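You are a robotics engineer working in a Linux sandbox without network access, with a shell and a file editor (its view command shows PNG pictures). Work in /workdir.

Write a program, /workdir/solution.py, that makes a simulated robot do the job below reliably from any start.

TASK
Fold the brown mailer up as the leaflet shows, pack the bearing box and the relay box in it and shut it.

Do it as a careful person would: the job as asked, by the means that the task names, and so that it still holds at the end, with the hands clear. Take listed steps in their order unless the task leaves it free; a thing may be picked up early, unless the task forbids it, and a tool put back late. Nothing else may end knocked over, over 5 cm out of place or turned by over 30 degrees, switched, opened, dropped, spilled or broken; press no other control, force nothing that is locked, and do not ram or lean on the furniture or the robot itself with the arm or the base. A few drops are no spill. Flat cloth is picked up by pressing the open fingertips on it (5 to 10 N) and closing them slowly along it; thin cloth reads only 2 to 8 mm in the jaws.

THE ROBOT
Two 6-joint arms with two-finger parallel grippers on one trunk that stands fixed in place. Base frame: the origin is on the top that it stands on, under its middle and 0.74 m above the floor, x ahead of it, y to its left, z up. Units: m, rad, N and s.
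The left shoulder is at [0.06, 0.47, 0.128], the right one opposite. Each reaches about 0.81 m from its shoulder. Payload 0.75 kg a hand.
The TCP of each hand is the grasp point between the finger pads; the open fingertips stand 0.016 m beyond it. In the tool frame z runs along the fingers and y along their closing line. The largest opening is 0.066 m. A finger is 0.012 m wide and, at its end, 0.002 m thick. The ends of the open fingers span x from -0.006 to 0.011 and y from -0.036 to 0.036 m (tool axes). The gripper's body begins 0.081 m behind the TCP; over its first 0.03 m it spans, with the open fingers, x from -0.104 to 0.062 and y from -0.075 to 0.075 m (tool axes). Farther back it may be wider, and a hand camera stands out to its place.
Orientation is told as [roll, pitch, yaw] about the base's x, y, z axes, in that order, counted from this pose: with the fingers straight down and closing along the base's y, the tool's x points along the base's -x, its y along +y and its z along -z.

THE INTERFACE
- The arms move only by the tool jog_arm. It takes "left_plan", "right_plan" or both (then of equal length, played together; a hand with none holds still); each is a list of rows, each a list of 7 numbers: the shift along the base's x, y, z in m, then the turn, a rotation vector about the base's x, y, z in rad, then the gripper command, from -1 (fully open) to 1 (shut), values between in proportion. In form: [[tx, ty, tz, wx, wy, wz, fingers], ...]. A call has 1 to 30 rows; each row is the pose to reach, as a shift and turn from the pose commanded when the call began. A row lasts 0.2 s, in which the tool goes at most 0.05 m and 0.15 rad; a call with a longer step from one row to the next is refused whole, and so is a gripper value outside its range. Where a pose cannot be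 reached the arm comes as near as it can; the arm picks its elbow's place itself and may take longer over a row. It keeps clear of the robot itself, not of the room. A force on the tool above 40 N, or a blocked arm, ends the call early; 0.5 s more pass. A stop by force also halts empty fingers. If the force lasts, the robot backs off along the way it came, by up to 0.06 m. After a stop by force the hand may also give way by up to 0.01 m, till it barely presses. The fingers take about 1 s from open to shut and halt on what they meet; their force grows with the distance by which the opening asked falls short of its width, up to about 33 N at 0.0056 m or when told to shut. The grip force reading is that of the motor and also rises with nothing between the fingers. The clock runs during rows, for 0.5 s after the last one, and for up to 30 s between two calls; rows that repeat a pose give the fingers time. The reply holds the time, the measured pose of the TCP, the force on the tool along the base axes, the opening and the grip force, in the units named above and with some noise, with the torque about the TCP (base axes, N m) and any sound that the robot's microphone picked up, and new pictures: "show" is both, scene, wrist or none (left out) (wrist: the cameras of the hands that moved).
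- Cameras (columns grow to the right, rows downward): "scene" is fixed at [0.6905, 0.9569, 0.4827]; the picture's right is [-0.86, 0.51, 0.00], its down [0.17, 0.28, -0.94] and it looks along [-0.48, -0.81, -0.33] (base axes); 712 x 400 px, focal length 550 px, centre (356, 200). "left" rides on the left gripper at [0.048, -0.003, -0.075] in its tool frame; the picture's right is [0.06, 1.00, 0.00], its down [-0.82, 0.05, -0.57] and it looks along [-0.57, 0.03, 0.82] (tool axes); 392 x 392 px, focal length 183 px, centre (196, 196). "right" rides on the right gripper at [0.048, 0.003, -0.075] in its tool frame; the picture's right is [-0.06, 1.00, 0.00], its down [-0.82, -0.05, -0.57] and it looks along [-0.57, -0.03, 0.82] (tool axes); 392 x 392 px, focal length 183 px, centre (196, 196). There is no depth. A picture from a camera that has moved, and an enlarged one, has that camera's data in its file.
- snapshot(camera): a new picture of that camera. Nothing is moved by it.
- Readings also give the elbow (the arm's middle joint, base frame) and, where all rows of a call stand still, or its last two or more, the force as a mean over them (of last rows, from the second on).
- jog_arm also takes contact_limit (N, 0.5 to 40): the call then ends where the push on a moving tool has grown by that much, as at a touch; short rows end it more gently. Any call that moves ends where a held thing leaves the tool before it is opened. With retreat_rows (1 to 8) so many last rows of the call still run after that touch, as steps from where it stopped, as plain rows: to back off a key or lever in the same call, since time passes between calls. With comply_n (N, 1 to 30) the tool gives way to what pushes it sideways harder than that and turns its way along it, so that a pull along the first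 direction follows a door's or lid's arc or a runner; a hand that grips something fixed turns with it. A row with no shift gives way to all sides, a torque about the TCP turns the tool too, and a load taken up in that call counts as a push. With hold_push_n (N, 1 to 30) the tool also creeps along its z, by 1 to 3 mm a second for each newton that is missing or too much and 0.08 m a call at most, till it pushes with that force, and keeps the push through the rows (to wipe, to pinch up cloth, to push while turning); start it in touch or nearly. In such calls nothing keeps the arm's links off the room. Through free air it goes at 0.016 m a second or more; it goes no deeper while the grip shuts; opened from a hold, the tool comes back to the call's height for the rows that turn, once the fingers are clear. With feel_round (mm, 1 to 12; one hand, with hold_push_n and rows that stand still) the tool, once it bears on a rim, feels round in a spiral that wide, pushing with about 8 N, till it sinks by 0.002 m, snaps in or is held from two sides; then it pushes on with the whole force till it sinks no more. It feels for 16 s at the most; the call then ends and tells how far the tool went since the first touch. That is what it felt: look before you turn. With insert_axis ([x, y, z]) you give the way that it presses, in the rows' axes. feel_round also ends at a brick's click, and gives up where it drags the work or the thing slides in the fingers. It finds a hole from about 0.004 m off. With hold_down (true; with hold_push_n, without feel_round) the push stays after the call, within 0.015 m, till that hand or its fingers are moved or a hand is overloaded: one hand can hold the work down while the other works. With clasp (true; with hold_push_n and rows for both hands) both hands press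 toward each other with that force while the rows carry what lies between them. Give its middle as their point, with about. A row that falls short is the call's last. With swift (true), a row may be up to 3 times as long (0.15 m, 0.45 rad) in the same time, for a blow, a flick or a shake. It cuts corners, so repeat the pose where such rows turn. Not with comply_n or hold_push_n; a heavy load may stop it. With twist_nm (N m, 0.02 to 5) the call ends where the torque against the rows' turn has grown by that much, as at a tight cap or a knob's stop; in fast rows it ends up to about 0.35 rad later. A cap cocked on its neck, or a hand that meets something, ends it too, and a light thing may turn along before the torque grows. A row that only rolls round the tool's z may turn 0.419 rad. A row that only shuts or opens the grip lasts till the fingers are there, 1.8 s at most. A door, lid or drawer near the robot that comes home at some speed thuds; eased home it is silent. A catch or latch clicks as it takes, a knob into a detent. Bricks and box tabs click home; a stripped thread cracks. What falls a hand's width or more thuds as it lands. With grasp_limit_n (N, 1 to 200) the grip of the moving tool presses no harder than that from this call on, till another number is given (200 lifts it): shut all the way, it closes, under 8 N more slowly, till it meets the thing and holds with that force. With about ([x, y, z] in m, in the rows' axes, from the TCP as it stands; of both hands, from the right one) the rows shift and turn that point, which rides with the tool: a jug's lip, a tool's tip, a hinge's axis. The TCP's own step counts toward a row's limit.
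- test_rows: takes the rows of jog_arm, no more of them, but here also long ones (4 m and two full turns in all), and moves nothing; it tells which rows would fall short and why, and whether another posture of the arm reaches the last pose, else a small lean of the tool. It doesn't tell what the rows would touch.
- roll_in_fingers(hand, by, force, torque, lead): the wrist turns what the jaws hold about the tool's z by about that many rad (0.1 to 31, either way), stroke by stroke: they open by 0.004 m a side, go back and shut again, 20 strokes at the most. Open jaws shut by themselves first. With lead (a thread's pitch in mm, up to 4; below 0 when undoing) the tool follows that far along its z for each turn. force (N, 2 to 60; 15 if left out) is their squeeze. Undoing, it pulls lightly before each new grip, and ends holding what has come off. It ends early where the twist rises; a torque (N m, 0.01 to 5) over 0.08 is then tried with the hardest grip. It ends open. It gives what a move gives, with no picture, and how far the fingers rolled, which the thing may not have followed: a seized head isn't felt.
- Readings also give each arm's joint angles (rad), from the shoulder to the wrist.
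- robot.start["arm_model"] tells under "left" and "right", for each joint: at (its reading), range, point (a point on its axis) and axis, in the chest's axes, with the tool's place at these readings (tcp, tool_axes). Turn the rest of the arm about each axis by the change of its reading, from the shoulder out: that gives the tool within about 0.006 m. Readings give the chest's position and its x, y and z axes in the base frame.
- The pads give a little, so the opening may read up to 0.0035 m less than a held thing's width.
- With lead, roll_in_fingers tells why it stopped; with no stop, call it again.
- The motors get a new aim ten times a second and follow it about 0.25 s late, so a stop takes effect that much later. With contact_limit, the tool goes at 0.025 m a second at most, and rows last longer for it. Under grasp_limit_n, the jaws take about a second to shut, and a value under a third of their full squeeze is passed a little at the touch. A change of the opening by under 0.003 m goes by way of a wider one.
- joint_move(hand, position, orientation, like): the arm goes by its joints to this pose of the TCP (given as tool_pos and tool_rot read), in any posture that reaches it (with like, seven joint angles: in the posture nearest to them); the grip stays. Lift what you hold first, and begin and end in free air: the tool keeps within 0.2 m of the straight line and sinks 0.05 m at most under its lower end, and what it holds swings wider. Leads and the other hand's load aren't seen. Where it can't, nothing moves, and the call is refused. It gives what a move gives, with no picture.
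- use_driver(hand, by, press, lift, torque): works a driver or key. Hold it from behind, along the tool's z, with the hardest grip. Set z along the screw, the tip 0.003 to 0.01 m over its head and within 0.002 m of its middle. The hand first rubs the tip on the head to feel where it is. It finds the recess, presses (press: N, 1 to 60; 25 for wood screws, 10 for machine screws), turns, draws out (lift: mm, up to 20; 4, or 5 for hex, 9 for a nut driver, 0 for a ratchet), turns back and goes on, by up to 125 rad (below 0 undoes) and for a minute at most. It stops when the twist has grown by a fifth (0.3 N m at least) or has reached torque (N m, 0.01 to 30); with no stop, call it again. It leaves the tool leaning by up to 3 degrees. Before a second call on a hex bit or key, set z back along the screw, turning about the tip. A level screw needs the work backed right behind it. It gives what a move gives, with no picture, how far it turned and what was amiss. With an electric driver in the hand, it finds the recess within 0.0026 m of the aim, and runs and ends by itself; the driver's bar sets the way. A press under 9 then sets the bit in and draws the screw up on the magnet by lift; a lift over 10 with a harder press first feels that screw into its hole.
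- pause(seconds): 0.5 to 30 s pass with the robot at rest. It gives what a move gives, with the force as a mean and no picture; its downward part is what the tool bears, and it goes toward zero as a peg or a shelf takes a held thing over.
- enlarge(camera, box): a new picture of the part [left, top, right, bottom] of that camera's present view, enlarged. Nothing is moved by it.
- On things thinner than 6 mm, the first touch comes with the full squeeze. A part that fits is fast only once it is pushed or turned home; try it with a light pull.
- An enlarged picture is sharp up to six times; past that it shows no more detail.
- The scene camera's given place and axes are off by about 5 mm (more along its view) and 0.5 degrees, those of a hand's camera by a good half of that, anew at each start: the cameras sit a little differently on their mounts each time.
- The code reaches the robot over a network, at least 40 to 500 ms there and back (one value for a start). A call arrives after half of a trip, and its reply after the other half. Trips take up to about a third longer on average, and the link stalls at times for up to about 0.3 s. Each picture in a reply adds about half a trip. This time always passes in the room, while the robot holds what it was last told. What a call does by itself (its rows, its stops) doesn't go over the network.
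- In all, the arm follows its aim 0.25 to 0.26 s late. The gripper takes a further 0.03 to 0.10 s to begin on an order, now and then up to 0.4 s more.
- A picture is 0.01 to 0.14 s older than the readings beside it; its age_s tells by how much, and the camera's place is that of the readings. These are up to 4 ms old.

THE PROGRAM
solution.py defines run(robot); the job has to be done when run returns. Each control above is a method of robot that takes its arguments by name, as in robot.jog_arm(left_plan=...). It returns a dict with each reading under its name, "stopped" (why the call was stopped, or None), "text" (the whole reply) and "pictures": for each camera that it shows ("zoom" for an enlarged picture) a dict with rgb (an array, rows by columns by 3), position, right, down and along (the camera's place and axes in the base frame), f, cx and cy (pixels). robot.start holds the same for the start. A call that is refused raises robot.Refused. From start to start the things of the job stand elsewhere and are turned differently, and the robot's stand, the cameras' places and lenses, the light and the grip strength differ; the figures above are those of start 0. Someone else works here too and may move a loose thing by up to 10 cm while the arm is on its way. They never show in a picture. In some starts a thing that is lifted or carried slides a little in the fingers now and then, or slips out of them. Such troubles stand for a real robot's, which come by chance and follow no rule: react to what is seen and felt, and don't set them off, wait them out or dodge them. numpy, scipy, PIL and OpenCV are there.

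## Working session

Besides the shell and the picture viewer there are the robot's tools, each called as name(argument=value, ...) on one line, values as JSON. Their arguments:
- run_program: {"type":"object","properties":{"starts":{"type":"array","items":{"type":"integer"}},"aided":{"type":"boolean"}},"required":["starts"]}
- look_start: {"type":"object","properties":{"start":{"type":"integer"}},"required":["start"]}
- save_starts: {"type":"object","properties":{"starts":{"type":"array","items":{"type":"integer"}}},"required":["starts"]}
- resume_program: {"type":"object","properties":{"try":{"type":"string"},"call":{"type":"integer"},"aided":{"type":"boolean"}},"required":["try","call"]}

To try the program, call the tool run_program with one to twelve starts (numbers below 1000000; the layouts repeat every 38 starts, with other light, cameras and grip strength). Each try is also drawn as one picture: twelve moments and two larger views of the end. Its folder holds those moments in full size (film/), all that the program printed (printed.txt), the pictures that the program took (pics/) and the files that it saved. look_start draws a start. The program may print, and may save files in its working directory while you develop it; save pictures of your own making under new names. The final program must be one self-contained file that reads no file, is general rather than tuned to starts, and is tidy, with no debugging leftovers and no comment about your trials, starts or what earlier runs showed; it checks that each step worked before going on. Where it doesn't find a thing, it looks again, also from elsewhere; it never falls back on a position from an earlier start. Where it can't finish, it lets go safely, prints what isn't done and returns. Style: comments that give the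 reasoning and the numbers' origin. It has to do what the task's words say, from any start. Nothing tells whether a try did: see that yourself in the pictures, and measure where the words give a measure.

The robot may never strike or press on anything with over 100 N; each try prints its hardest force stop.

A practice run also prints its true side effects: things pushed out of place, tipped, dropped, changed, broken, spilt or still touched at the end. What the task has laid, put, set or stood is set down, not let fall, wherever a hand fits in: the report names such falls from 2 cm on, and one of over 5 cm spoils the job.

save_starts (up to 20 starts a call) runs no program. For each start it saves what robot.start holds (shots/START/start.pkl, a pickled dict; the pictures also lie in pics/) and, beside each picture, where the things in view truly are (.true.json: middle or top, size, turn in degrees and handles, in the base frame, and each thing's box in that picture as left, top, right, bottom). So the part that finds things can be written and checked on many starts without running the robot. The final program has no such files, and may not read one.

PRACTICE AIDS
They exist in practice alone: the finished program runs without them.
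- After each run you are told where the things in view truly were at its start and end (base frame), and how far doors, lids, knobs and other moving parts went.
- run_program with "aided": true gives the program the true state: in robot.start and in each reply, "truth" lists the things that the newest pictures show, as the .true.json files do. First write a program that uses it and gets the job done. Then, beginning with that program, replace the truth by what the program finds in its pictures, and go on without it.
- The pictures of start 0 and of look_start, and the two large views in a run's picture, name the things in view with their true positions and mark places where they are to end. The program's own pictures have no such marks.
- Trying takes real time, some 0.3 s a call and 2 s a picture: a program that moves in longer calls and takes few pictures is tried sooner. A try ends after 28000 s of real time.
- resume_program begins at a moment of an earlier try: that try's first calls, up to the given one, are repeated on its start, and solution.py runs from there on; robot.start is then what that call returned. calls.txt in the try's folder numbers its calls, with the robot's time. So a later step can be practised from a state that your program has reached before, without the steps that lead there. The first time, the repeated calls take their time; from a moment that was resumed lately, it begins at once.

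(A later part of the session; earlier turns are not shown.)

```bash
cd /workdir && cat dev/job.py && cat dev/blank.py && cat dev/kin.py
```

```text
from fw import *
import sys
def truth(g):
    g.M=g.M@inv(g.Mt0)@g.Mt;g.Mt0=g.Mt.copy()
    if (g.things['brown mailer'].get('tilt') or 0)>12: raise RuntimeError('tilted')
def here(g,h,**k):
    x,y,z=g.where(h,(0,h.goal.at,0));return h.goal.but(x=x,y=y,z=z,**k)
NO=(0,0,0)
def press(g,goals,f,say=None):
    g.go({h:[p.by(dz=30),p.by(dz=8)] for h,p in goals.items()},free=.6)
    g.go({h:[p.by(dz=1),p.but(push=(0,0,-8))] for h,p in goals.items()},v=4)
    g.go({h:here(g,h,push=(0,0,-f)) for h in goals},say=say)
def unpress(g,hs,up=40):
    P={h:here(g,h,push=NO) for h in hs};g.go({h:[p,p.by(dz=up)] for h,p in P.items()})
def about_x(p,y0,a,turn=1):
    dy,dz=p.y-y0,p.z-1.5
    return p.but(y=y0+dy*C_(a)-dz*S(a),z=1.5+dy*S(a)+dz*C_(a),back=p.back-a*turn)
def carried(g,h,p,M):
    D=inv(g.M)@M;X=D[:3,:3]@[p.x*h.side,p.y,p.z]+D[:3,3]*1e3
    return p.but(x=X[0]*h.side,y=X[1],spin=p.spin+h.side*np.degrees(logR(D[:3,:3])[2]))
def between(A,B,t): return pose(rv(logR(B[:3,:3]@A[:3,:3].T)*t)@A[:3,:3],A[:3,3]+t*(B[:3,3]-A[:3,3]))
def s_drag(g):
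    hs=(g.P,g.N);truth(g)
    M1=pose(Rz(np.pi/2),[max(.21,g.M[0,3]+.01),0,0])
    press(g,{h:W(125,0,4,90,0,0,0) for h in hs},12,'press')
    g.go({h:[carried(g,h,h.goal,between(g.M,M1,t)) for t in np.linspace(.1,1,6)] for h in hs},v=10,say='drag',free=1)
    g.go({h:h.goal for h in hs},hold=1,say='drag')
    for h in hs: h.bias=np.zeros(3)
    unpress(g,hs);truth(g)
Crease=namedtuple('Crease','x y ux uy L')
FRONT=Crease(45,-54,0,-1,59.5);BEAR=Crease(89.9,79,1,0,50.8);INNER=Crease(159.1,0,1,0,58.4)
def at_crease(c,s,z,tilt,gap,at,pu=0,pz=0):
    return W(c.x+s*c.ux,c.y+s*c.uy,z,90*c.ux,tilt*c.ux,tilt*c.uy,gap,at,(pu*c.ux,pu*c.uy,pz))
def pinch_up(g,h,c,margin=4):
    for i in range(3):
        truth(g)
        press(g,{h:at_crease(c,c.L+margin-66,4,2.3,66,-33)},20)
        s=(h.goal.x-c.x)*c.ux+(h.goal.y-c.y)*c.uy;z=h.goal.z
        g.go({h:at_crease(c,s,z,2.3,46,margin/2-33,-2,-20)},hold=3,say='pinch',grasp_limit_n=7)
        w=h.width
        g.go({h:at_crease(c,s,z,-40,46,margin/2-31,0,-12)},w=.07,say='roll')
        ok=h.width>50
        g.go({h:h.goal.but(gap=66,at=-33)},grasp_limit_n=200)
        unpress(g,[h],30)
        if ok: return True
def push_over(g,h,c,a0,top,dwell,lam=20,gap=40):
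    d=(c.L*S(a0)-5)/C_(lam)
    def at(a,f=0,n=0):
        l=np.interp(a,[90,140],[lam,12])
        if a<=90-lam: return at_crease(c,c.L*C_(a)+1.5-d*S(lam),1.5+c.L*S(a)-d*C_(lam),l,gap,gap/2,-f*C_(a))
        return at_crease(c,(c.L-d)*C_(a)+1.5*S(a),1.5+(c.L-d)*S(a)-1.5*C_(a),l,gap,gap/2,-n*S(a),n*C_(a))
    p=at(a0)
    g.go({h:p.by(12*c.ux,12*c.uy,30)},free=.7);g.go({h:p.by(12*c.ux,12*c.uy,0)},say='beside')
    g.go({h:[at(a,2.5) for a in np.linspace(a0,90-lam,6)]+[at(a) for a in np.linspace(90-lam,top,8)[1:]]+[at(top,n=5)]},v=8,say='over')
    g.call('pause',seconds=dwell);p=at(top/2)
    g.go({h:[at(a) for a in np.linspace(top,top/2,5)]+[p.by(8*c.ux,8*c.uy,0),p.by(8*c.ux,8*c.uy,40)]},say='off')
def hold(g,h): 
    g.go({h:W(145,15,80,90,0,0,46)});press(g,{h:W(145,15,4,90,0,0,46)},20,'hold')
def front_grip(a,gap,x=45,r=34,lean=15,**k): return W(x,-54-r*C_(a),1.5+r*S(a),0,lean,a-90,gap,**k)
def front_wall(g,B,A,a0=17,lam=20):
    c=FRONT;d=(c.L*S(a0)-5)/C_(lam)
    def at(a,f=0): return at_crease(c,c.L*C_(a)+1.5-d*S(lam),1.5+c.L*S(a)-d*C_(lam),lam,40,20,-f)
    p=at(a0)
    g.go({B:p.by(0,-12,30)},free=.7);g.go({B:p.by(0,-12,0)},say='beside')
    g.go({B:[at(a,2) for a in np.linspace(a0,70,6)],A:A.goal.but(push=(0,-2,-20))},v=8,say='arc')
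    g.go({B:[front_grip(70,30,lean=0,at=13,push=(0,2,0)),front_grip(70,0,lean=0)],A:[A.goal,A.goal,A.goal,A.goal.but(push=(0,0,-20))]},v=6,hold=2,say='grip')
    unpress(g,[A],60)
    g.go({B:[front_grip(a,0,lean=0) for a in np.linspace(70,135,8)]+[front_grip(140,0,lean=0,push=(0,0,-6))]},say='over')
    g.call('pause',seconds=15);g.say('held',[B]);g.zoom((0,0,50),200)
    g.go({B:[front_grip(a,0,lean=0) for a in np.linspace(135,84,6)]})
    g.go({B:[front_grip(84,30,lean=0),front_grip(84,30,r=80,lean=0)]},say='off')
def front_ear(g,h):
    truth(g);w=g.ang['front']
    def at(a,gap,t=34,r=40): return W(89.9+r*C_(a),-54-t*C_(w)+r*S(a)*S(w),1.5+t*S(w)+r*S(a)*C_(w),a,12*C_(a),12*S(a)+w-90,gap)
    g.go({h:at(0,30,80)},free=.7);g.go({h:[at(0,30),at(0,0)]},hold=2,say='ear grip')
    g.go({h:[at(a,0) for a in range(10,161,10)]},w=.14,say='spun');g.call('pause',seconds=10);g.zoom((0,0,50),200)
    g.go({h:[at(a,0) for a in range(150,89,-10)]})
    g.go({h:[at(90,30),at(90,30,80)]},say='ear')
def s_front(g):
    B,A=g.P,g.N
    g.go({A:W(170,15,80,90,10,0,46),B:W(70,-50,60,0,0,0,66,-33)})
    if not pinch_up(g,B,FRONT,3): return True
    g.go({B:W(80,-100,70,0,15,-10,40)});truth(g);hold(g,A)
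    front_wall(g,B,A)
def ears(g,B,A):
    truth(g);hold(g,A);front_ear(g,B)
    g.go({B:W(100,60,80,90,0,0,66,-33)})
    if not pinch_up(g,B,BEAR): return True
    push_over(g,B,BEAR,20,172,.5);unpress(g,[A],80)
def s_earsP(g): return ears(g,g.P,g.N)
def s_earsN(g): return ears(g,g.N,g.P)
def go(robot,src,stages):
    sys.stdout=open('out.txt','w',buffering=1)
    g=resume(robot,src)
    for s in stages.split():
        if globals()['s_'+s](g): print('FAILED',s);return
        g.mark(s)
def ear(a,lean,gap,d=0,r=26,t=36,**k):
    p=about_x(W(89.9,54+t,1.5+r,90,0,0,gap),54,a).but(back=lean,**k)
    return p.by(0,d*S(lean),d*C_(lean))
def s_back(g):
    A,B=g.P,g.N;truth(g);w=g.ang['front'];M0=g.M.copy()
    g.go({A:front_grip(w,30,r=85,lean=28),B:W(130,40,90,90,5,10,30)},free=.7)
    g.go({A:[front_grip(w,30,lean=28),front_grip(w,0,lean=28)]},hold=2,say='grip')
    def Mx(x): return pose(Rz(np.pi/2),[x,0,0])
    g.go({A:carried(g,A,front_grip(w,0,lean=28).by(dz=1),Mx(.327))},v=10,say='out');truth(g)
    g.go({B:ear(0,30,30,45)},free=.7);g.go({B:[ear(0,30,30),ear(0,30,0)]},hold=2,say='grip');g.zoom((0,40,60),200)
    def at(a):
        M=Mx(np.interp(a,[0,30,45,70],[.327,.327,.29,.21]));f=2.5*S(a+35)
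        return {B:carried(g,B,ear(a,30-a*2/3,0,push=(0,-f,0)),M),A:carried(g,A,front_grip(92,0,lean=28,push=(0,f,0)),M)}
    for a in(30,60,90):
        L=[at(t) for t in np.linspace(a-25,a,6)];g.go({h:[l[h] for l in L] for h in(A,B)},v=10,say='raise')
    g.zoom((0,40,90),230);truth(g)
    g.go({B:here(g,B,push=(0,0,-15)),A:here(g,A,push=NO)},say='clamp')
    g.go({A:[A.goal.but(gap=36),A.goal.by(20,0,50,gap=36),W(170,-20,80,90,0,0,66)]},say='off');truth(g);g.zoom((0,20,60),200)
def s_sideup(g):
    B=g.P
    if not pinch_up(g,B,INNER._replace(y=-15)): return True
def s_clamp(g):
    B=g.N;truth(g)
    g.go({B:[ear(a,-30,0,push=(0,-5,-14)) for a in(65,75,85,92)]},v=5,say='crank')
    g.go({B:here(g,B,push=(0,0,-18))},say='clamp');truth(g)
def s_scoop(g):
    h=g.P;truth(g);c=INNER._replace(y=-5);a0=18;lam=14;d=13;bk=-12
    x0,z0=c.x+c.L*C_(a0),1.5+c.L*S(a0);R=np.hypot(x0-93.3,z0-1.5);b0=np.degrees(np.arctan2(z0-1.5,x0-93.3))
    def at(b,R,f=0): return W(93.3+R*C_(b)+1.5-d*S(lam),c.y,1.5+R*S(b)-d*C_(lam),90,lam,bk,40,20,(-f*C_(b),0,0))
    p=at(b0,R)
    g.go({h:p.by(12,0,30)},free=.7);g.go({h:p.by(12,0,0)},say='beside')
    g.go({h:[at(b0,R,2),at(15,R-4,2),at(25,R-6,2)]},v=6,say='arc')
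    g.go({h:[at(b,R-7,2) for b in(35,45,55)]},v=8,say='arc');g.zoom((100,0,60),170)
    g.go({h:[at(b,R-7) for b in(65,75,85,95)]},v=10,say='arc')
    def tip(S_,r=45): return W(93.3-3-r*S(S_)+1.5*C_(S_),c.y,60.5+5*C_(S_/2)+r*C_(S_)+1.5*S(S_),90,lam,bk,40,20)
    g.go({h:[tip(s) for s in(30,45)]},v=10,say='over')
    g.go({h:[tip(s) for s in(60,75,90)]},v=10,say='over');g.zoom((100,0,60),170)
    g.call('pause',seconds=8)
    g.go({h:[tip(60),tip(30),at(85,R-7),at(75,R-7),at(65,R-7),at(60,R+30)]},say='off');g.zoom((100,0,60),170)
def s_roll(g,h=None):
    h=h or g.P;truth(g);bk=-22
    def at(x,z,tilt,gap=None): return W(x,-3,z,90,tilt,bk,(97-x)/C_(tilt) if gap is None else gap,-((97-x)/C_(tilt) if gap is None else gap)/2)
    g.go({h:[at(150,120,14,40),at(145,88,14,40)]},free=.6)
    g.go({h:[at(55,85,14,52),at(50,68,14,50)]},v=10,say='in')
    g.go({h:[at(52,50,10),at(60,35,5)]},v=5,say='down');g.zoom((70,0,40),130)
    g.go({h:[at(72,27,0),at(80,25,0)]},v=3,say='down');g.zoom((70,0,40),130)
    g.go({h:W(90,-3,25,90,0,bk,0)},hold=4,say='squeeze');g.zoom((70,0,40),130)
def s_seat(g,h=None):
    h=h or g.P;bk=-22
    g.go({h:here(g,h)},hold=5,say='light',grasp_limit_n=12)
    g.go({h:h.goal.by(dz=-3,push=(0,0,-20))},hold=3,say='slide')
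    g.go({h:here(g,h,push=NO)},say='relax',grasp_limit_n=200)
    for i in range(2):
        g.go({h:[W(85,-3,35,90,0,bk,30),W(85,-3,80,90,0,bk,30),W(89,-3,80,90,0,bk,0)]},say='off');g.zoom((70,0,40),130)
        g.go({h:[W(88,-3,68,90,0,bk,0),W(88,-3,63,90,0,bk,0,0,(0,0,-18))]},v=3,hold=15,say='press top');g.zoom((70,0,40),130)
        g.go({h:[W(88,-3,66,90,0,bk,0),W(88,-3,75,90,0,bk,0),W(80,-3,75,90,8,bk,40)]},say='off')
        g.go({h:[W(79,-3,40,90,5,bk,38),W(84,-3,28,90,0,bk,28),W(90,-3,28,90,0,bk,0)]},v=5,hold=4,say='squeeze')
    g.go({h:[W(88,-3,30,90,0,bk,30),W(88,-3,90,90,0,bk,30),W(150,-3,110,90,0,bk,30)]},say='off');g.zoom((70,0,40),130)
def pinch_up(g,h,c,margin=4,f=13):
    for i in range(3):
        truth(g)
        press(g,{h:at_crease(c,c.L+margin-66,4,2.3,66,-33)},20)
        s=(h.goal.x-c.x)*c.ux+(h.goal.y-c.y)*c.uy;z=h.goal.z
        g.go({h:at_crease(c,s,z,2.3,46,margin/2-33,-2,-20)},hold=3,grasp_limit_n=7)
        g.go({h:at_crease(c,s,z,-40,46,margin/2-31,0,-f)},w=.07,say='roll')
        ok=h.width>52.5
        g.go({h:h.goal.but(gap=66,at=-33)},grasp_limit_n=200)
        unpress(g,[h],30)
        if ok: return True
def front_wall(g,B,A,a0=17,lam=20,M=140):
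    c=FRONT._replace(x=58);d=(c.L*S(a0)-5)/C_(lam);r=45
    def at(a,k=1):
        l=np.interp(a,[90,140],[lam,5])
        if a<=90-lam: p=at_crease(c,c.L*C_(a)+1.5-d*S(lam),1.5+c.L*S(a)-d*C_(lam),l,40,20,-k*(M/c.L*S(a)+2.5*C_(a)))
        else: p=at_crease(c,r*C_(a)+1.5*S(a),1.5+r*S(a)-1.5*C_(a),l,40,20,-k*M/r*S(a),k*M/r*C_(a))
        return p.but(out=22)
    def both(L,**k): g.go({B:L,A:[A.goal.but(push=(0,-p.push[1],-20)) for p in L]},v=50,**k)
    p=at(a0,0)
    g.go({B:p.by(0,-12,30)},free=.7);g.go({B:p.by(0,-12,0)},say='beside')
    both([p.by(0,-6),p,at(a0,.5)]+[at(a) for a in np.linspace(a0,45,5)],say='arc')
    both([at(a) for a in np.linspace(50,105,10)],say='arc')
    both([at(a) for a in np.linspace(110,145,7)],say='over')
    both([at(150,0).but(push=(0,0,-6)),at(150,0).but(push=(0,0,-12))],hold=2,say='pressed')
    g.call('pause',seconds=15);g.say('held',[B]);g.zoom((0,0,50),200)
    p=at(80,0)
    both([at(a,(a-88)/62) for a in np.linspace(145,88,8)]+[p,p.by(0,-8),p.by(0,-8,20),p.by(0,-8,40)],say='off')
def s_front(g):
    B,A=g.P,g.N
    g.go({A:W(170,15,80,90,10,0,46),B:W(70,-50,60,0,0,0,66,-33)})
    if not pinch_up(g,B,FRONT,3,20): return True
    g.go({B:W(80,-100,70,0,22,-10,40),A:W(60,28,60,90,20,0,0)});truth(g);press(g,{A:W(60,28,4,90,20,0,0)},20,'hold')
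    front_wall(g,B,A);unpress(g,[A],80)
def hold(g,h):
    g.go({h:W(125,15,80,90,10,0,0)});press(g,{h:W(125,15,4,90,10,0,0)},20,'hold')
def ears(g,B,A):
    truth(g);hold(g,A)
    g.go({B:W(150,0,80,90,0,0,66,-33)})
    if not pinch_up(g,B,INNER): return True
    if not pinch_up(g,B,BEAR): return True
    push_over(g,B,BEAR,20,172,.5);front_ear(g,B);unpress(g,[A],80)
def s_seat2(g):
    h,A=g.P,g.N;bk=-22;truth(g)
    g.go({h:W(80,-3,80,90,8,bk,40)},free=.7)
    g.go({h:[W(79,-3,45,90,5,bk,38),W(84,-3,38,90,0,bk,28),W(90,-3,38,90,0,bk,0)]},v=5,hold=4,say='squeeze',grasp_limit_n=10)
    p=here(g,A,push=NO)
    g.go({A:[p,p.but(gap=20),p.by(0,-20,50,gap=20),front_grip(83,30,r=85,lean=28)]},say='let go');truth(g)
    g.go({A:front_grip(83,30,r=85,lean=28)},free=.7)
    g.go({A:[front_grip(83,30,lean=28),front_grip(83,0,lean=28),front_grip(93,0,lean=28,push=(0,0,-10))]},hold=4,say='front');truth(g)
    g.go({h:here(g,h).by(dz=-3,push=(0,0,-20))},hold=3,say='slide');g.zoom((70,0,40),130)
    g.go({h:here(g,h,push=NO)},say='relax',grasp_limit_n=200)
    g.go({h:[W(85,-3,35,90,0,bk,30),W(85,-3,80,90,0,bk,30),W(89,-3,80,90,0,bk,0)]},say='off');g.zoom((70,0,40),130)
    g.go({h:[W(88,-3,68,90,0,bk,0),W(88,-3,63,90,0,bk,0,0,(0,0,-18))]},v=3,hold=5,say='press top');g.zoom((70,0,40),130)
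def s_seat3(g):
    h,A=g.P,g.N;bk=-22;truth(g)
    g.go({h:W(80,-3,80,90,8,bk,40)},free=.7)
    g.go({h:[W(79,-3,45,90,5,bk,38),W(72,-3,33,90,-10,bk,32,-16),W(84,-3,33,90,-10,bk,19,-9.5)]},v=5,hold=2,say='near',grasp_limit_n=10)
    g.go({h:W(85,-3,33,90,-10,bk,5,-7.5)},hold=4,say='squeeze')
    for f in(10,16,22): g.go({h:here(g,h).by(dz=-1,push=(0,0,-f))},hold=3,say='slide')
    g.zoom((70,0,40),100)
    g.go({h:here(g,h,push=NO,gap=32,at=-16).by(-10)},say='open',grasp_limit_n=200)
    g.go({h:[W(85,-3,35,90,0,bk,32),W(85,-3,80,90,0,bk,32),W(20,-10,90,90,0,bk,60)]},say='off',show='wrist');g.zoom((70,0,40),100)
def front_wall(g,B,A,a0=17,lam=30,M=140):
    c=FRONT._replace(x=32);d=(c.L*S(a0)-5)/C_(lam)
    def at(a,k=1): return at_crease(c,c.L*C_(a)+1.5-d*S(lam),1.5+c.L*S(a)-d*C_(lam),lam,36,18,-k*(M/c.L*S(a)+1.2*C_(a))).but(out=20)
    def both(L,**k): g.go({B:L,A:[A.goal.but(push=(0,-p.push[1],-20)) for p in L]},v=50,**k)
    G=lambda a,gap=0,**k:front_grip(a,gap,x=32,**{'lean':0,**k})
    p=at(a0,0)
    g.go({B:p.by(0,-14,30)},free=.7);g.go({B:p.by(0,-14,0)},say='beside')
    both([p.by(0,-6),p,at(a0,.5)]+[at(a) for a in np.linspace(a0,60,7)]+[G(60,30,r=40,lean=20,at=13,push=(0,2.5,0)),G(60,20,lean=20,at=8,push=(0,2.5,0))],say='arc')
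    both([G(60,10,lean=20,at=3,push=(0,1,0)),G(60,lean=20)],hold=3,say='grip')
    unpress(g,[A],60)
    g.go({B:[G(a) for a in np.linspace(70,138,8)]+[G(143,push=(0,0,-20))]},say='over')
    for i in range(2): g.call('pause',seconds=15);g.say('held',[B])
    g.go({B:[G(138,push=(0,0,-3))]+[G(a) for a in np.linspace(135,90,6)]})
    g.go({B:[G(90,30),G(90,30,r=80)]},say='off');g.call('pause',seconds=3);g.say('rest')
def s_back(g):
    A,B=g.P,g.N;truth(g);w=g.ang['front']+2;x0=g.M[0,3]
    g.go({A:front_grip(w,30,r=85,lean=28),B:W(130,40,90,90,5,10,30)},free=.7)
    g.go({A:[front_grip(w,30,lean=28),front_grip(w,0,lean=28)]},hold=2,say='grip')
    def Mx(x): return pose(Rz(np.pi/2),[x,0,0])
    g.go({A:carried(g,A,front_grip(w,0,lean=28).by(dz=1),Mx(.327))},v=10,say='out');truth(g)
    g.go({B:ear(0,30,30,45)},free=.7);g.go({B:[ear(0,30,30),ear(0,30,0)]},hold=2,say='grip')
    def at(a):
        M=Mx(np.interp(a,[0,30,45,70],[.327,.327,.29,.205]));f=4*S(a+35)
        return {B:carried(g,B,ear(a,30-a*2/3,0,push=(0,-f,0)),M),A:carried(g,A,front_grip(92,0,lean=28,push=(0,f,-3)),M)}
    for a in(30,60,90):
        L=[at(t) for t in np.linspace(a-25,a,6)];g.go({h:[l[h] for l in L] for h in(A,B)},v=10,say='raise')
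    truth(g)
    g.go({B:ear(92,-30,0,push=(0,-3,-15)),A:here(g,A,push=(0,3,-3))},v=5,say='crank')
    g.go({B:here(g,B,push=(0,0,-15)),A:here(g,A,push=NO)},say='clamp')
    g.go({A:[A.goal.but(gap=36),A.goal.by(20,0,50,gap=36),W(170,-20,80,90,0,0,40)]},say='off');truth(g)
def s_scoop(g,h=None):
    h=h or g.P;truth(g);c=INNER._replace(y=-5);a0=18;lam=14;d=13;bk=-22
    x0,z0=c.x+c.L*C_(a0),1.5+c.L*S(a0);R=np.hypot(x0-93.3,z0-1.5);b0=np.degrees(np.arctan2(z0-1.5,x0-93.3))
    def at(b,R,f=0): return W(93.3+R*C_(b)+1.5-d*S(lam),c.y,1.5+R*S(b)-d*C_(lam),90,lam,max(bk,-b/2),40,20,(-f*C_(b),0,0))
    p=at(b0,R)
    g.go({h:p.by(12,0,30)},free=.7);g.go({h:p.by(12,0,0)},say='beside')
    g.go({h:[at(b0,R,2),at(15,R-4,2),at(25,R-6,2)]+[at(b,R-7,2) for b in range(35,106,10)]},v=8,say='arc')
    g.call('pause',seconds=3)
    g.go({h:[at(b,R-5) for b in(95,85,75,65)]+[at(60,R+30)]},say='off');g.zoom((100,0,60),170)
def s_roll(g,h=None):
    h=h or g.P;truth(g);bk=-22
    def at(x,z,tilt,gap=None): return W(x,-3,z,90,tilt,bk,(97-x)/C_(tilt) if gap is None else gap,-((97-x)/C_(tilt) if gap is None else gap)/2)
    g.go({h:[at(185,130,14,10),at(180,75,14,10)]},free=.6)
    g.go({h:[at(150,75,14,30),at(85,80,14,45),at(72,74,14,45)]},v=10,say='in');g.zoom((70,0,40),130)
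    g.go({h:[at(52,63,14)]},v=5,say='in')
    g.go({h:[at(52,50,10),at(60,35,5)]},v=5,say='down');g.zoom((70,0,40),130)
    g.go({h:[at(72,29,0),at(80,28,0)]},v=3,say='down')
    g.go({h:W(90,-3,28,90,0,bk,0)},hold=4,say='squeeze');g.zoom((70,0,40),130)
from kin import *
import cv2
from scipy.ndimage import map_coordinates
from scipy.optimize import least_squares
TH=3.
def mir(h): return h+[(-x,y) for x,y in h[::-1]]
PAN={'floor':(None,None,None,mir([(93.3,-54),(93.3,54)])),
 'front':('floor',(0,-54),(-1,0),mir([(4,-103.2),(8,-106),(11,-113.5),(90.5,-113.5),(90.5,-54)])),
 'back':('floor',(0,54),(1,0),mir([(90.5,54),(90.5,113)])),
 'lid':('back',(0,113),(1,0),mir([(83,113),(83,218.5)])),
 'flap':('lid',(0,218),(1,0),mir([(78,218),(78,249),(76.5,257),(72,264.5),(65,269.5),(56,271.5)]))}
for s,n in((1,'+'),(-1,'-')):
    f=lambda P:[(s*x,y) for x,y in P][::s]
    PAN['fear'+n]=('front',(s*89.9,0),(0,-s),f([(90,-57.5),(90,-111.5),(116,-110),(140.7,-96),(140.7,-61.5),(136.7,-57.5)]))
    PAN['bear'+n]=('back',(s*89.9,0),(0,-s),f([(90,57.5),(136.7,57.5),(140.7,61.5),(140.7,95.5),(116,109.5),(90,111)]))
    PAN['wing'+n]=('lid',(s*82.3,0),(0,-s),f([(82.3,116),(90,117),(101,121.8),(112,130.5),(123,144),(133,160),(133,194),(82.3,212)]))
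    PAN['outer'+n]=('floor',(s*93.3,0),(0,-s),f([(93.3,-54.5),(102,-55.7),(153,-55.7),(153,55.7),(102,55.7),(93.3,54.5)]))
    PAN['top'+n]=('outer'+n,(s*152.3,0),(0,-s),f([(152.3,-51.8),(159.1,-51.5),(159.1,51.5),(152.3,51.8)]))
    PAN['inner'+n]=('top'+n,(s*159.1,0),(0,-s),f([(159.1,-51.5),(217.5,-48.6),(217.5,48.6),(159.1,51.5)]))
SLOTS=[[(sx*87.3+a,sy*28.5+b) for a,b in[(-2.25,-11.4),(-2.25,11.4),(2.25,11.4),(2.25,-11.4)]] for sx in(1,-1) for sy in(1,-1)]
def inside(p):
    return any(cv2.pointPolygonTest(np.float32(v[3]),(float(p[0]),float(p[1])),False)>=0 for v in PAN.values())
def outline(step=5):
    P=[];N=[];W=[]
    for n,poly in [(n,v[3]) for n,v in PAN.items()]+[('slot',s) for s in SLOTS]:
        poly=np.array(poly,float)
        for a,b in zip(poly,np.roll(poly,-1,0)):
            L=np.linalg.norm(b-a);t=(b-a)/L;nn=np.array([t[1],-t[0]]);k=int(L//step)
            for u in (np.arange(k)+.5)/max(k,1):
                p=a+(b-a)*u
                if n.startswith('inner') and abs(p[0])>217 and 16<abs(p[1])<41: continue
                if n=='slot' or not(inside(p+nn*1) or inside(p+nn*4)): P.append(p);N.append(nn);W.append(n)
    return np.array(P),np.array(N),np.array(W)
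def campose(p): return pose(Rot.from_matrix(np.array([p['right'],p['down'],p['along']]).T).as_matrix(),p['position'])
def project(p,C,X):
    d=(X-C[:3,3])@C[:3,:3]
    return d[...,:2]/np.maximum(d[...,2:],1e-3)*p['f']+[p['cx']-.5,p['cy']-.5]
def sample(im,uv):
    return cv2.remap(im,uv[...,0].astype(np.float32),uv[...,1].astype(np.float32),cv2.INTER_LINEAR,borderMode=cv2.BORDER_CONSTANT,borderValue=0)
OP,ON,OW=outline(4)
def cardness(rgb):
    f=cv2.GaussianBlur(rgb.astype(np.float32),(0,0),.7)+4
    return np.log(f[...,0]/f[...,1]),f
def edges(p,C,X,Xn,w,thr):
    c,f=cardness(p['rgb']); im=p['rgb'].astype(np.float32)
    uv=project(p,C,X);t=project(p,C,X+np.cross(Xn,[0,0,1])*1e-3)-uv;t/=np.linalg.norm(t,axis=1)[:,None]+1e-9
    n=np.c_[t[:,1],-t[:,0]]; n*=np.sign(((project(p,C,X+Xn*1e-3)-uv)*n).sum(1))[:,None]
    s=np.arange(-w-3,w+3.01,.25); S=uv[:,None]+n[:,None]*s[None,:,None]
    cc=sample(c,S); col=sample(im,S)
    card=(cc>thr)&(col[...,0]>60); out=[]
    for i in range(len(X)):
        tr=np.nonzero(card[i,12:-13]&~card[i,13:-12])[0]+12
        tr=[j for j in tr if card[i,j-12:j].all() and col[i,j+12].sum()>170]
        if not tr: continue
        j=min(tr,key=lambda j:abs(s[j]))
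        d=np.linalg.norm(col[i,j-12:j+9]-col[i,j-12:j-8].mean(0),axis=1); h=d.max()*.5
        k=np.argmax(d>h)
        if k<1 or h<8: continue
        out.append((i,s[j-12+k-1]+.25*(h-d[k-1])/(d[k]-d[k-1])))
    I=np.array([o[0] for o in out],int);o=np.array([o[1] for o in out])
    return I,uv[I]+n[I]*o[:,None],n[I]
def fitcam(p,M,C0):
    X=np.c_[OP,np.full(len(OP),TH)]*1e-3@M[:3,:3].T+M[:3,3]; Xn=np.c_[ON,0*ON[:,0]]@M[:3,:3].T
    c,f=cardness(p['rgb']); thr=np.percentile(c[f[...,0]>70],85)-.11
    C=C0.copy()
    for w in(25,20,12,8,5,3,3):
        I,U,n=edges(p,C,X,Xn,w,thr)
        mk=lambda x:pose(rv(x[3:])@C[:3,:3],C[:3,3]+x[:3])
        fn=lambda x:((project(p,mk(x),X[I])-U)*n).sum(1)
        r=least_squares(fn,np.zeros(6),loss='cauchy',f_scale=w/8,x_scale=[.001]*3+[.005]*3); e=r.fun;C=mk(r.x)
    return C,I,U,n,e,X
import numpy as np
from scipy.spatial.transform import Rotation as Rot
DOWN=np.diag([-1.,1.,-1.])
def rv(v): return Rot.from_rotvec(v).as_matrix()
def logR(R): return Rot.from_matrix(R).as_rotvec()
def Rz(a): return rv([0,0,a])
def pose(R,p):
    T=np.eye(4);T[:3,:3]=R;T[:3,3]=p;return T
def inv(T):
    return pose(T[:3,:3].T,-T[:3,:3].T@T[:3,3])
def read_pose(r,s):
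    return pose(Rot.from_euler('xyz',r[s+'_tool_rot']).as_matrix()@DOWN,r[s+'_tool_pos'])
J6=[0,1,3,4,5,6]
def read_q(r,s): return np.array(r[s+'_joint angles'])[J6]
class Chain:
    def __init__(s,start,side):
        m=start['arm_model'][side]
        C=np.array(start['chest axes']).T; c=np.array(start['chest position'])
        s.q0=np.array(m['at'])[J6]; s.range=np.array(m['range'])[J6]
        s.pt=np.array(m['point'])[J6]@C.T+c
        s.ax=np.array(m['axis'])[J6]@C.T; s.ax/=np.linalg.norm(s.ax,axis=1)[:,None]
        s.T0=pose(Rot.from_matrix(C@np.array(m['tool_axes']).T).as_matrix(),C@m['tcp']+c)
    def fk(s,q,full=False):
        T=np.eye(4);P=[];A=[];Ts=[]
        for i in range(6):
            P.append(T[:3,:3]@s.pt[i]+T[:3,3]);A.append(T[:3,:3]@s.ax[i])
            R=rv(s.ax[i]*(q[i]-s.q0[i])); T=T@pose(R,s.pt[i]-R@s.pt[i]);Ts.append(T)
        T=T@s.T0
        return (T,np.array(P),np.array(A)) if full else T
    def jac(s,q):
        T,P,A=s.fk(q,True)
        return T,np.vstack([np.cross(A,T[:3,3]-P).T,A.T])
    def ik(s,G,q):
        q=np.array(q,float)
        for _ in range(60):
            T,J=s.jac(q); e=np.r_[G[:3,3]-T[:3,3],logR(G[:3,:3]@T[:3,:3].T)]
            if np.abs(e).max()<1e-6: break
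            d=np.linalg.solve(J.T@J+1e-6*np.eye(6),J.T@e); q+=d*min(1,.4/np.abs(d).max())
        return q
```

```bash
cd /workdir && cat runs/042*/out.txt | tail -60; ls runs/042*/; ls runs/042*/film
```

```text
20 roll +[ 45.  -52.7   5.8] aim[ 45 -50   5] F[-3  0 29] w56 | front=42 | M [0 1] 0 t0
26 hold -[62.4 30.2  3.3] aim[61 29  4] F[-6 -4 14] w0 | front=16 | M [-2  0] 0 t0
28 beside +[  31.9 -120.5    8.3] aim[  32 -119    6] F[-2 -3  5] w36 | front=16 | M [-2  0] 0 t0
29 arc +[ 35.9 -69.9  30.1] aim[ 32 -71  31] F[-2 -5  4] w21 -[63.2 31.6  3.3] aim[61 29  4] F[-8 -1 18] w0 | front=50 | M [-1  4] 2 t0
30 grip +[ 34.8 -68.1  31.8] aim[ 32 -71  31] F[13 12  3] w3 -[63.7 31.7  3.2] aim[61 29  4] F[-8 -3 18] w0 | front=54 | M [-1  4] 2 t0
  !! 32 ['stopped in row 20 (left hand): the force on the tool passed its limit at 40 N (the readings are from after the stop) (hand on the other arm); the commanded pose is now the measured one']
32 over +[ 38.3 -68.2  36.6] aim[ 38 -68  37] F[ 1 -1  0] w3 | bear+=6 fear+=-9 front=137 outer+=7 | M [ -5 -49] 14 t8
33 held +[ 39.3 -69.4  37. ] aim[ 38 -68  37] F[-4 -1 -1] w3 | bear+=6 fear+=-9 fear-=-3 front=137 outer+=7 | M [ -5 -51] 15 t8
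34 held +[ 39.5 -69.4  37.4] aim[ 38 -68  37] F[-2 -1  0] w2 | bear+=6 fear+=-9 fear-=-3 front=137 outer+=7 | M [ -5 -52] 15 t9
  !! 35 ['left hand out of reach, approached as far as the arm can: row 5 (row 5: the arm would meet the other arm; short by 0.004 m and 0.07 rad)']
  !! 36 ['left hand out of reach, approached as far as the arm can: row 1 (row 1: the arm would meet the other arm; short by 0.012 m and 0.122 rad)']
36 off +[ 42.  -55.   33.2] aim[ 42 -55  33] F[ 6 -6  1] w4 | front=124 | M [  1 -27] 12 t1
37 rest | front=123 | M [  1 -27] 12 t1
  !! 38 ['stopped in row 5 (right hand): the force on the tool passed its limit at 40 N (the readings are from after the stop) (hand on the other arm); the commanded pose is now the measured one']
MARK front 39 102.1
43 hold -[125.6  14.1   5.5] aim[125  14   6] F[ 4  4 16] w0 | front=118 top-=3 | M [1 4] 8 t6
49 roll +[155.5   1.1   6.2] aim[157   0   4] F[18  2 23] w59 | front=81 inner+=40 top+=5 | M [-1  0] 0 t0
56 roll +[77.  78.5  6.4] aim[79 79  5] F[21 -2 19] w57 | bear+=53 inner+=14 | M [0 0] 0 t0
60 beside +[146.7  79.    6.6] aim[147  79   6] F[-2  0  6] w40 | bear+=22 inner+=14 | M [0 0] 0 t0
61 over +[51.4 79.1 10.8] aim[53 79  8] F[12 -2  9] w41 | bear+=172 front=81 | M [0 0] 0 t0
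63 off +[103.4  80.   77.9] aim[102  79  79] F[ 0  1 -7] w40 | bear+=94 front=81 inner+=14 | M [0 0] 0 t0
65 ear grip +[127.6 -58.   35.4] aim[130 -59  35] F[-1 -2  6] w2 | bear+=93 front=81 inner+=14 | M [0 0] 0 t0
67 spun +[ 57.3 -46.3  39. ] aim[ 52 -45  37] F[25  2  2] w3 | bear+=93 fear+=155 front=78 inner+=14 | M [0 0] -1 t0
71 ear +[ 89.8 -25.9  84.8] aim[ 90 -26  86] F[-1  1 -7] w30 | bear+=93 fear+=91 front=81 inner+=14 | M [-1 -1] -1 t0
MARK earsP 73 178.9
77 hold +[125.7  15.7   4.4] aim[125  16   4] F[-7 -1 16] w0 | bear+=93 fear+=91 front=81 inner+=14 | M [0 0] 0 t0
83 roll -[154.5   0.6   4.2] aim[156   0   3] F[12 13 22] w57 | bear+=93 fear+=91 front=81 inner+=14 inner-=40 top-=5 | M [0 0] 0 t0
90 roll -[77.5 78.7  3.8] aim[79 79  3] F[13  9 21] w55 | bear+=93 bear-=52 fear+=91 inner+=14 inner-=14 | M [0 0] 0 t0
94 beside -[146.9  80.    6.3] aim[147  79   6] F[-1 -1  5] w40 | bear+=93 bear-=21 fear+=91 front=81 inner+=14 inner-=14 | M [0 0] 0 t0
95 over -[51.8 79.7  8.9] aim[53 79  8] F[5 2 7] w40 | bear+=93 bear-=172 fear+=91 front=81 inner+=14 | M [0 0] 0 t0
97 off -[102.5  80.   77.5] aim[102  79  79] F[-2  0 -8] w40 | bear+=93 bear-=93 fear+=91 front=81 inner+=14 inner-=14 | M [0 0] 0 t0
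99 ear grip -[129.  -58.   35.9] aim[130 -59  35] F[-1 -2  4] w2 | bear+=93 bear-=93 fear+=91 front=83 inner+=14 inner-=14 | M [0 1] 0 t0
101 spun -[ 50.7 -44.6  39.9] aim[ 52 -45  37] F[11 10 -2] w2 | bear+=93 bear-=93 fear+=91 fear-=157 front=80 inner+=14 inner-=14 | M [0 1] 0 t1
105 ear -[ 88.9 -25.   83.6] aim[ 90 -26  86] F[-2 -1 -8] w30 | bear+=93 bear-=93 fear+=91 fear-=89 front=81 inner+=14 inner-=14 | M [1 2] 0 t0
MARK earsN 107 252.0
109 grip +[ 44.8 -56.3  34.1] aim[ 45 -58  35] F[0 0 5] w2 | bear+=93 bear-=93 fear+=91 fear-=89 front=82 inner+=14 inner-=14 | M [-1  1] 0 t0
110 out +[   7.  -167.    37.6] aim[   7 -167   36] F[12  6  0] w2 | bear+=93 bear-=93 fear+=91 fear-=89 front=90 inner+=14 | M [ -24 -105] -15 t1
112 grip -[90.4 89.3 27.6] aim[90 90 27] F[-3  0  4] w2 | bear-=89 fear+=91 fear-=89 front=90 inner-=14 | M [ 0 -1] 0 t1
113 raise +[ 49.9 -47.1  30.9] aim[ 46 -47  35] F[ -6 -12  -1] w2 -[87.2 82.6 40.8] aim[84 83 42] F[14 11 -2] w2 | back=16 bear+=93 bear-=89 fear+=91 fear-=89 front=92 | M [4 5] 1 t3
114 raise +[54.3 32.7 34.6] aim[49 41 35] F[ -7 -15   2] w2 -[ 84.3 146.2  44.8] aim[ 82 148  46] F[4 4 2] w2 | back=39 bear+=93 bear-=89 fear+=91 fear-=89 front=92 inner-=14 | M [ 7 83] 2 t0
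115 raise +[56.7 63.8 34.3] aim[50 75 35] F[ -8 -14   2] w2 -[ 81.5 161.2  46. ] aim[ 81 161  37] F[16 12 14] w2 | back=59 bear+=93 bear-=90 fear+=91 fear-=89 front=92 inner-=14 | M [ 10 114] 2 t0
116 crank -[89.8 24.7 32.6] aim[90 27 37] F[13 14 17] w2 +[ 45.7 -50.9  34.5] aim[ 45 -51  34] F[-9 -7  2] w2 | back=92 bear+=93 bear-=89 fear+=91 fear-=89 front=92 inner-=14 | M [0 0] 0 t0
117 clamp -[89.4 24.6 32.6] aim[90 25 33] F[17 12 22] w2 +[ 45.8 -51.3  34.6] aim[ 46 -51  35] F[-7 -4  2] w2 | back=92 bear+=93 bear-=89 fear+=91 fear-=89 front=92 inner-=14 | M [0 0] 0 t0
118 off +[169.9 -19.7  79.3] aim[170 -20  80] F[ 0  0 -3] w40 | back=92 bear-=89 fear+=91 fear-=89 inner+=14 inner-=14 | M [1 0] 0 t0
MARK back 119 282.3
121 beside +[225.6  -5.6   6.7] aim[225  -5   7] F[-1 -1  5] w40 | back=92 bear-=90 fear-=89 front=81 inner+=14 inner-=14 | M [0 0] 0 t0
123 arc +[ 98.3 -60.4  97.5] aim[ 62  -5 101] F[38 -4  6] w46 | back=92 bear+=93 bear-=119 fear+=91 fear-=89 inner+=30 outer+=50 top+=9 | M [-31 -23] -14 t0
125 off +[168.8  -4.2 120.3] aim[168  -5 121] F[-9 -7 -1] w40 | back=92 bear-=101 fear-=89 front=81 inner+=16 inner-=14 | M [-12 -13] -6 t0
MARK scoop 127 298.5
129 in +[71.8 -1.9 76.1] aim[72 -3 74] F[9 7 0] w45 | back=92 bear+=93 bear-=100 fear+=91 fear-=89 inner+=15 outer+=23 | M [ 0 -1] -1 t0
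131 in +[51.2 -2.6 65.4] aim[52 -3 63] F[9 6 2] w46 | back=92 bear+=93 bear-=100 fear+=91 fear-=89 front=81 inner+=15 outer+=23 | M [ 0 -2] -1 t0
132 down +[59.5 -2.8 37.2] aim[60 -3 35] F[11  8  0] w37 | back=92 bear+=93 bear-=100 fear+=91 fear-=89 front=81 inner+=15 outer+=23 | M [ 0 -2] -1 t0
134 down +[80.4 -3.  29.4] aim[80 -3 28] F[-11  -7  -1] w17 | back=92 bear+=93 bear-=100 fear+=91 fear-=89 front=81 inner+=15 outer+=23 | M [ 0 -2] -1 t0
135 squeeze +[89.1 -3.  28.9] aim[90 -3 28] F[-11  -8   0] w2 | back=92 bear+=93 bear-=100 fear+=93 fear-=89 front=81 inner+=15 outer+=23 | M [ 1 -2] -1 t0
MARK roll 137 312.2
calls.txt
film
film.png
log.pkl
out.txt
pics
printed.txt
solution.py
state_back_119.pkl
state_earsN_107.pkl
state_earsP_73.pkl
state_front_39.pkl
state_roll_137.pkl
state_scoop_127.pkl
00_26s.png
01_39s.png
02_57s.png
03_93s.png
04_111s.png
05_126s.png
06_152s.png
07_180s.png
08_216s.png
09_247s.png
10_291s.png
11_312s.png
```

View /workdir/pics/m1.png

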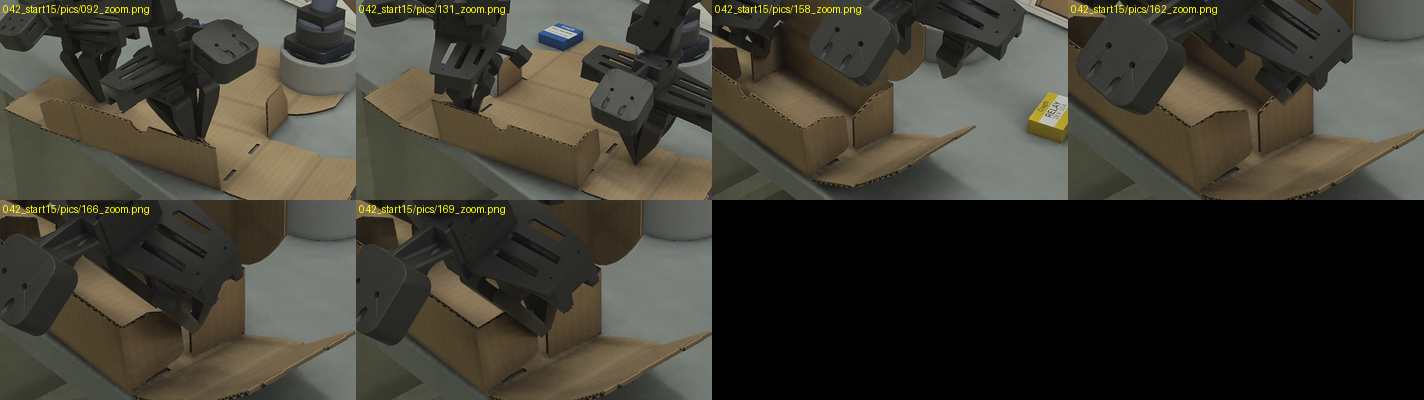

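View /workdir/runs/042_start15/film/10_291s.png

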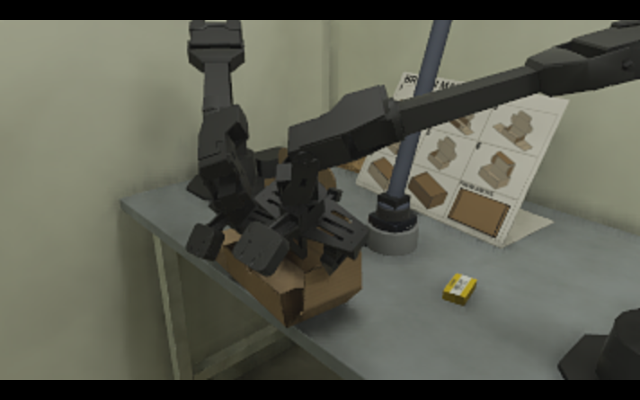

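```bash
cd /workdir && cat runs/036*/out.txt; cat runs/037*/out.txt; cat runs/038*/out.txt; cat runs/039*/out.txt;  cat runs/040*/out.txt; cat runs/041*/out.txt; ls pics
```

```text
115 crank -[90.  17.6 32.2] aim[90 27 37] F[11 12 13] w2 | back=92 bear+=94 bear-=87 fear+=93 fear-=89 inner+=18 | M [ 1 -6] 1 t0
116 clamp -[89.4 17.3 31.9] aim[90 18 32] F[16 12 22] w2 | back=92 bear+=94 bear-=88 fear+=93 fear-=89 inner+=18 | M [ 1 -6] 1 t0
MARK clamp 117 250.7
119 beside +[224.5  -5.1   8.3] aim[225  -5   7] F[-2 -3  6] w40 | back=92 bear-=88 fear-=89 front=82 inner+=18 | M [0 0] 0 t0
120 arc +[196.8  -5.   37.9] aim[197  -5  38] F[ 1  1 -9] w40 | back=92 bear+=94 bear-=88 fear+=93 fear-=89 inner+=33 outer+=5 top+=7 | M [0 0] 0 t0
121 arc +[158.1  -4.7  82.6] aim[158  -5  84] F[10  6 -3] w40 | back=92 bear+=94 bear-=88 fear+=93 fear-=89 inner+=36 outer+=33 top+=10 | M [0 0] 0 t0
123 arc +[ 83.9  -5.6 104. ] aim[ 82  -5 104] F[12  5 -3] w40 | back=92 bear-=88 fear+=93 fear-=89 inner+=36 outer+=78 top+=9 wing+=-3 | M [0 0] 0 t0
124 over +[61.6 -5.9 98. ] aim[60 -5 98] F[14  4  0] w40 | back=92 bear-=88 fear+=93 fear-=89 inner+=45 lid=-4 outer+=86 top+=12 wing+=-5 | M [0 0] 0 t0
125 over +[45.3 -6.8 68.1] aim[45 -5 66] F[0 0 6] w39 | back=92 bear-=90 fear+=93 fear-=89 front=82 inner+=83 lid=-4 outer+=88 top+=12 | M [ 0 -1] 0 t0
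128 off +[167.3  -5.2 119.3] aim[168  -5 121] F[-10  -7   0] w40 | back=92 bear-=91 fear-=89 front=82 inner+=75 lid=-4 top+=7 wing+=-3 | M [ 1 -1] 0 t0
MARK scoop 130 277.1
132 in +[51.6 -1.8 71.2] aim[50 -3 68] F[5 3 6] w49 | back=92 bear+=94 bear-=91 fear+=93 fear-=89 front=82 inner+=85 lid=-4 outer+=88 top+=7 wing+=-3 | M [0 0] 0 t0
133 down +[58.6 -2.2 38.8] aim[60 -3 35] F[9 7 2] w37 | back=91 bear+=97 bear-=91 fear+=93 fear-=89 front=82 inner+=124 outer+=90 top+=9 wing+=-3 | M [0 0] 0 t0
135 down +[77.2 -2.4 34.8] aim[80 -3 25] F[-5 -2  6] w19 | back=91 bear+=92 bear-=91 fear+=89 fear-=89 front=82 inner+=132 outer+=90 top+=26 | M [ 0 -1] 0 t0
137 squeeze +[88.5 -2.5 33.6] aim[90 -3 25] F[-5 -2  5] w13 | back=91 bear+=90 bear-=91 fear+=89 fear-=89 front=82 inner+=127 outer+=90 top+=42 wing+=-3 | M [ 0 -1] 0 t0
MARK roll 139 289.6
140 light +[90.5 -3.1 36.4] aim[90 -3 33] F[-1  0 -6] w10 | back=91 bear-=91 fear+=90 fear-=89 front=82 inner+=122 outer+=90 top+=54 | M [ 0 -1] 0 t1
141 slide +[91.2 -5.2 21.9] aim[90 -3 30] F[-4 -2 16] w9 | back=91 bear-=91 fear+=90 fear-=89 front=82 inner+=120 outer+=90 top+=59 | M [ 0 -2] -1 t0
142 relax +[91.2 -5.1 21.8] aim[91 -5 22] F[-2 -1  2] w8 | back=91 bear-=91 fear+=89 fear-=89 front=82 inner+=119 outer+=90 top+=59 | M [ 0 -2] -1 t0
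143 off +[89.7 -4.  78.2] aim[89 -3 80] F[-14  -9  -1] w0 | back=91 bear-=91 fear+=90 fear-=89 inner+=102 outer+=89 top+=45 | M [ 0 -2] -1 t0
145 press top +[87.2 -3.3 66.1] aim[88 -3 63] F[ 3  0 29] w0 | back=91 bear-=91 fear+=89 fear-=89 front=82 inner+=89 outer+=89 top+=71 | M [ 0 -2] -1 t0
147 off +[80.3 -3.5 74.2] aim[80 -3 75] F[-13  -8  -1] w39 | back=91 bear-=91 fear+=89 fear-=89 inner+=84 outer+=89 top+=58 | M [ 0 -3] -1 t0
148 squeeze +[90.8 -5.8 31.2] aim[90 -3 28] F[-10  -7   3] w8 | back=91 bear-=92 fear+=90 fear-=89 front=82 inner+=120 outer+=90 top+=58 | M [ 0 -4] -1 t0
149 off +[89.5 -3.5 78.6] aim[89 -3 80] F[-14  -9  -1] w0 | back=91 bear-=92 fear+=89 fear-=89 inner+=96 outer+=90 top+=57 | M [ 0 -4] -1 t0
151 press top +[87.1 -3.3 65.6] aim[88 -3 63] F[-3 -3 31] w0 | back=91 bear-=92 fear+=89 fear-=89 inner+=85 outer+=89 top+=73 | M [ 0 -4] -1 t0
153 off +[80.7 -3.4 74.5] aim[80 -3 75] F[-14  -8  -1] w40 | back=91 bear-=92 fear+=89 fear-=89 inner+=81 outer+=88 top+=64 | M [ 0 -4] -1 t0
154 squeeze +[90.7 -5.3 32.1] aim[90 -3 28] F[-11  -7   3] w8 | back=91 bear-=92 fear+=90 fear-=89 front=82 inner+=120 outer+=90 top+=59 | M [ 0 -5] -2 t0
155 off +[148.5  -2.9 108.7] aim[150  -3 110] F[-11  -7  -1] w30 | back=91 bear-=92 fear+=90 fear-=89 front=82 inner+=95 outer+=89 top+=57 | M [ 0 -5] -2 t0
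MARK seat 157 326.0
20 roll +[ 44.5 -51.9   6.2] aim[ 45 -50   6] F[ 0 -2 27] w57 | front=43 | M [0 0] 0 t0
26 hold -[62.2 29.7  3.5] aim[62 29  3] F[-13  -6  15] w0 | front=15 | M [-1  0] 0 t0
28 beside +[  57.3 -119.9    5.9] aim[  58 -120    6] F[-2 -2  5] w40 | front=15 | M [-2  0] 0 t0
29 arc +[ 59.8 -85.2  23. ] aim[ 58 -93  31] F[-11 -12  -7] w40 -[63.8 30.3  3.3] aim[62 29  3] F[-10   0  19] w0 | front=40 | M [-1  2] 1 t0
30 arc +[ 62.8 -48.   40.7] aim[ 58 -44  45] F[ -8 -13  -2] w41 -[63.8 32.1  3.4] aim[62 29  3] F[-8  0 19] w0 | front=77 | M [1 9] 5 t0
31 over +[ 59.2 -20.4  30.1] aim[ 58 -18  29] F[-3 -6  8] w40 -[63.9 32.1  3.4] aim[62 29  3] F[-11  -2  18] w0 | front=128 | M [1 9] 6 t0
32 pressed +[ 60.3 -20.2  24.1] aim[ 58 -16  25] F[-7 -6 16] w40 -[63.7 32.2  3.4] aim[62 29  3] F[-8 -3 16] w0 | fear+=-4 fear-=-4 front=137 | M [1 9] 6 t0
33 held +[ 60.8 -19.   22.6] aim[ 58 -16  25] F[-6 -6 15] w40 | fear+=-9 fear-=-9 front=139 | M [1 9] 6 t0
35 off +[ 58.6 -71.4  80.3] aim[ 58 -71  86] F[ 0  0 -7] w40 -[64.5 32.8  3.4] aim[62 29  3] F[-4 -1 17] w0 | front=82 | M [ 0 10] 6 t0
MARK front 37 79.2
159 squeeze +[90.9 -3.  36.5] aim[90 -3 38] F[-12  -7  -1] w9 | back=91 bear-=92 fear+=90 fear-=89 front=82 inner+=120 outer+=90 top+=58 | M [0 0] 0 t0
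160 let go -[ 45.2 -64.6  83.1] aim[ 45 -64  86] F[-8 -6 -3] w30 | back=91 bear-=91 fear+=90 fear-=89 front=82 inner+=119 outer+=90 top+=59 | M [ 0 -1] 0 t0
162 front -[ 47.4 -52.5  34.5] aim[ 45 -52  35] F[-11 -10   6] w4 | back=91 bear-=91 fear+=90 fear-=89 front=83 inner+=119 outer+=90 top+=59 | M [-1  5] -2 t0
163 slide +[90.8 -3.1 27.2] aim[91 -2 35] F[-1  0 18] w9 | back=81 bear-=91 fear+=89 fear-=89 front=90 inner+=112 outer+=90 top+=67 | M [0 0] 0 t0
165 relax +[91.1 -3.3 26.7] aim[91 -3 27] F[-4 -1  6] w8 | back=81 bear+=89 bear-=91 fear+=89 fear-=89 front=90 inner+=112 outer+=90 top+=67 | M [0 0] 0 t0
166 off +[89.2 -3.9 77.6] aim[89 -3 80] F[-14  -9  -2] w0 | back=49 bear+=75 bear-=91 fear+=89 fear-=89 front=91 inner+=67 outer+=53 top+=37 | M [-1  0] 1 t0
168 press top +[77.3 -4.3 74.5] aim[88 -3 63] F[-4 -1 34] w0 | back=48 bear+=88 bear-=91 fear+=89 fear-=89 front=91 inner+=81 outer+=64 top+=23 | M [-1  0] 1 t0
MARK seat2 170 351.9
159 near +[82.9 -3.6 34.6] aim[84 -3 33] F[-10  -5  -1] w20 | back=91 bear-=92 fear+=89 fear-=89 front=82 inner+=114 outer+=90 top+=58 | M [0 0] 0 t0
160 squeeze +[83.9 -4.5 36.4] aim[85 -3 33] F[12  7  0] w10 | back=91 bear-=92 fear+=90 fear-=89 front=82 inner+=120 outer+=90 top+=59 | M [0 0] 0 t1
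161 slide +[84.1 -5.4 34.5] aim[84 -5 35] F[14  9 11] w11 | back=91 bear-=92 fear+=90 fear-=89 front=82 inner+=119 outer+=90 top+=60 | M [ 0 -1] 0 t0
162 slide +[83.7 -8.8 27.6] aim[84 -5 33] F[ 8  5 15] w11 | back=91 bear-=92 fear+=90 fear-=89 front=82 inner+=118 outer+=90 top+=60 | M [-1 -2] -1 t0
163 slide +[ 83.5 -12.3  15. ] aim[84 -9 27] F[12  7 15] w12 | back=91 bear-=93 fear+=90 fear-=89 front=82 inner+=118 outer+=90 top+=61 | M [-1 -3] -1 t0
165 open +[ 72.6 -13.7  14. ] aim[ 74 -12  15] F[ 9  7 -2] w33 | back=91 bear-=93 fear+=89 fear-=89 front=81 inner+=107 outer+=90 top+=59 | M [-1 -3] -2 t0
  !! 166 ['left hand out of reach, approached as far as the arm can: row 7 (row 7: the arm would meet the other arm; short by 0.02 m and 0.0 rad)']
166 off +[40.3 -5.8 90.6] aim[40 -6 91] F[12  7 -2] w60 | back=91 bear-=93 fear+=89 fear-=89 front=81 inner+=90 outer+=89 top+=57 | M [-1 -3] -2 t0
MARK seat3 168 342.4
m1.png
ortho_003_start5.png
ortho_003_start8.png
```

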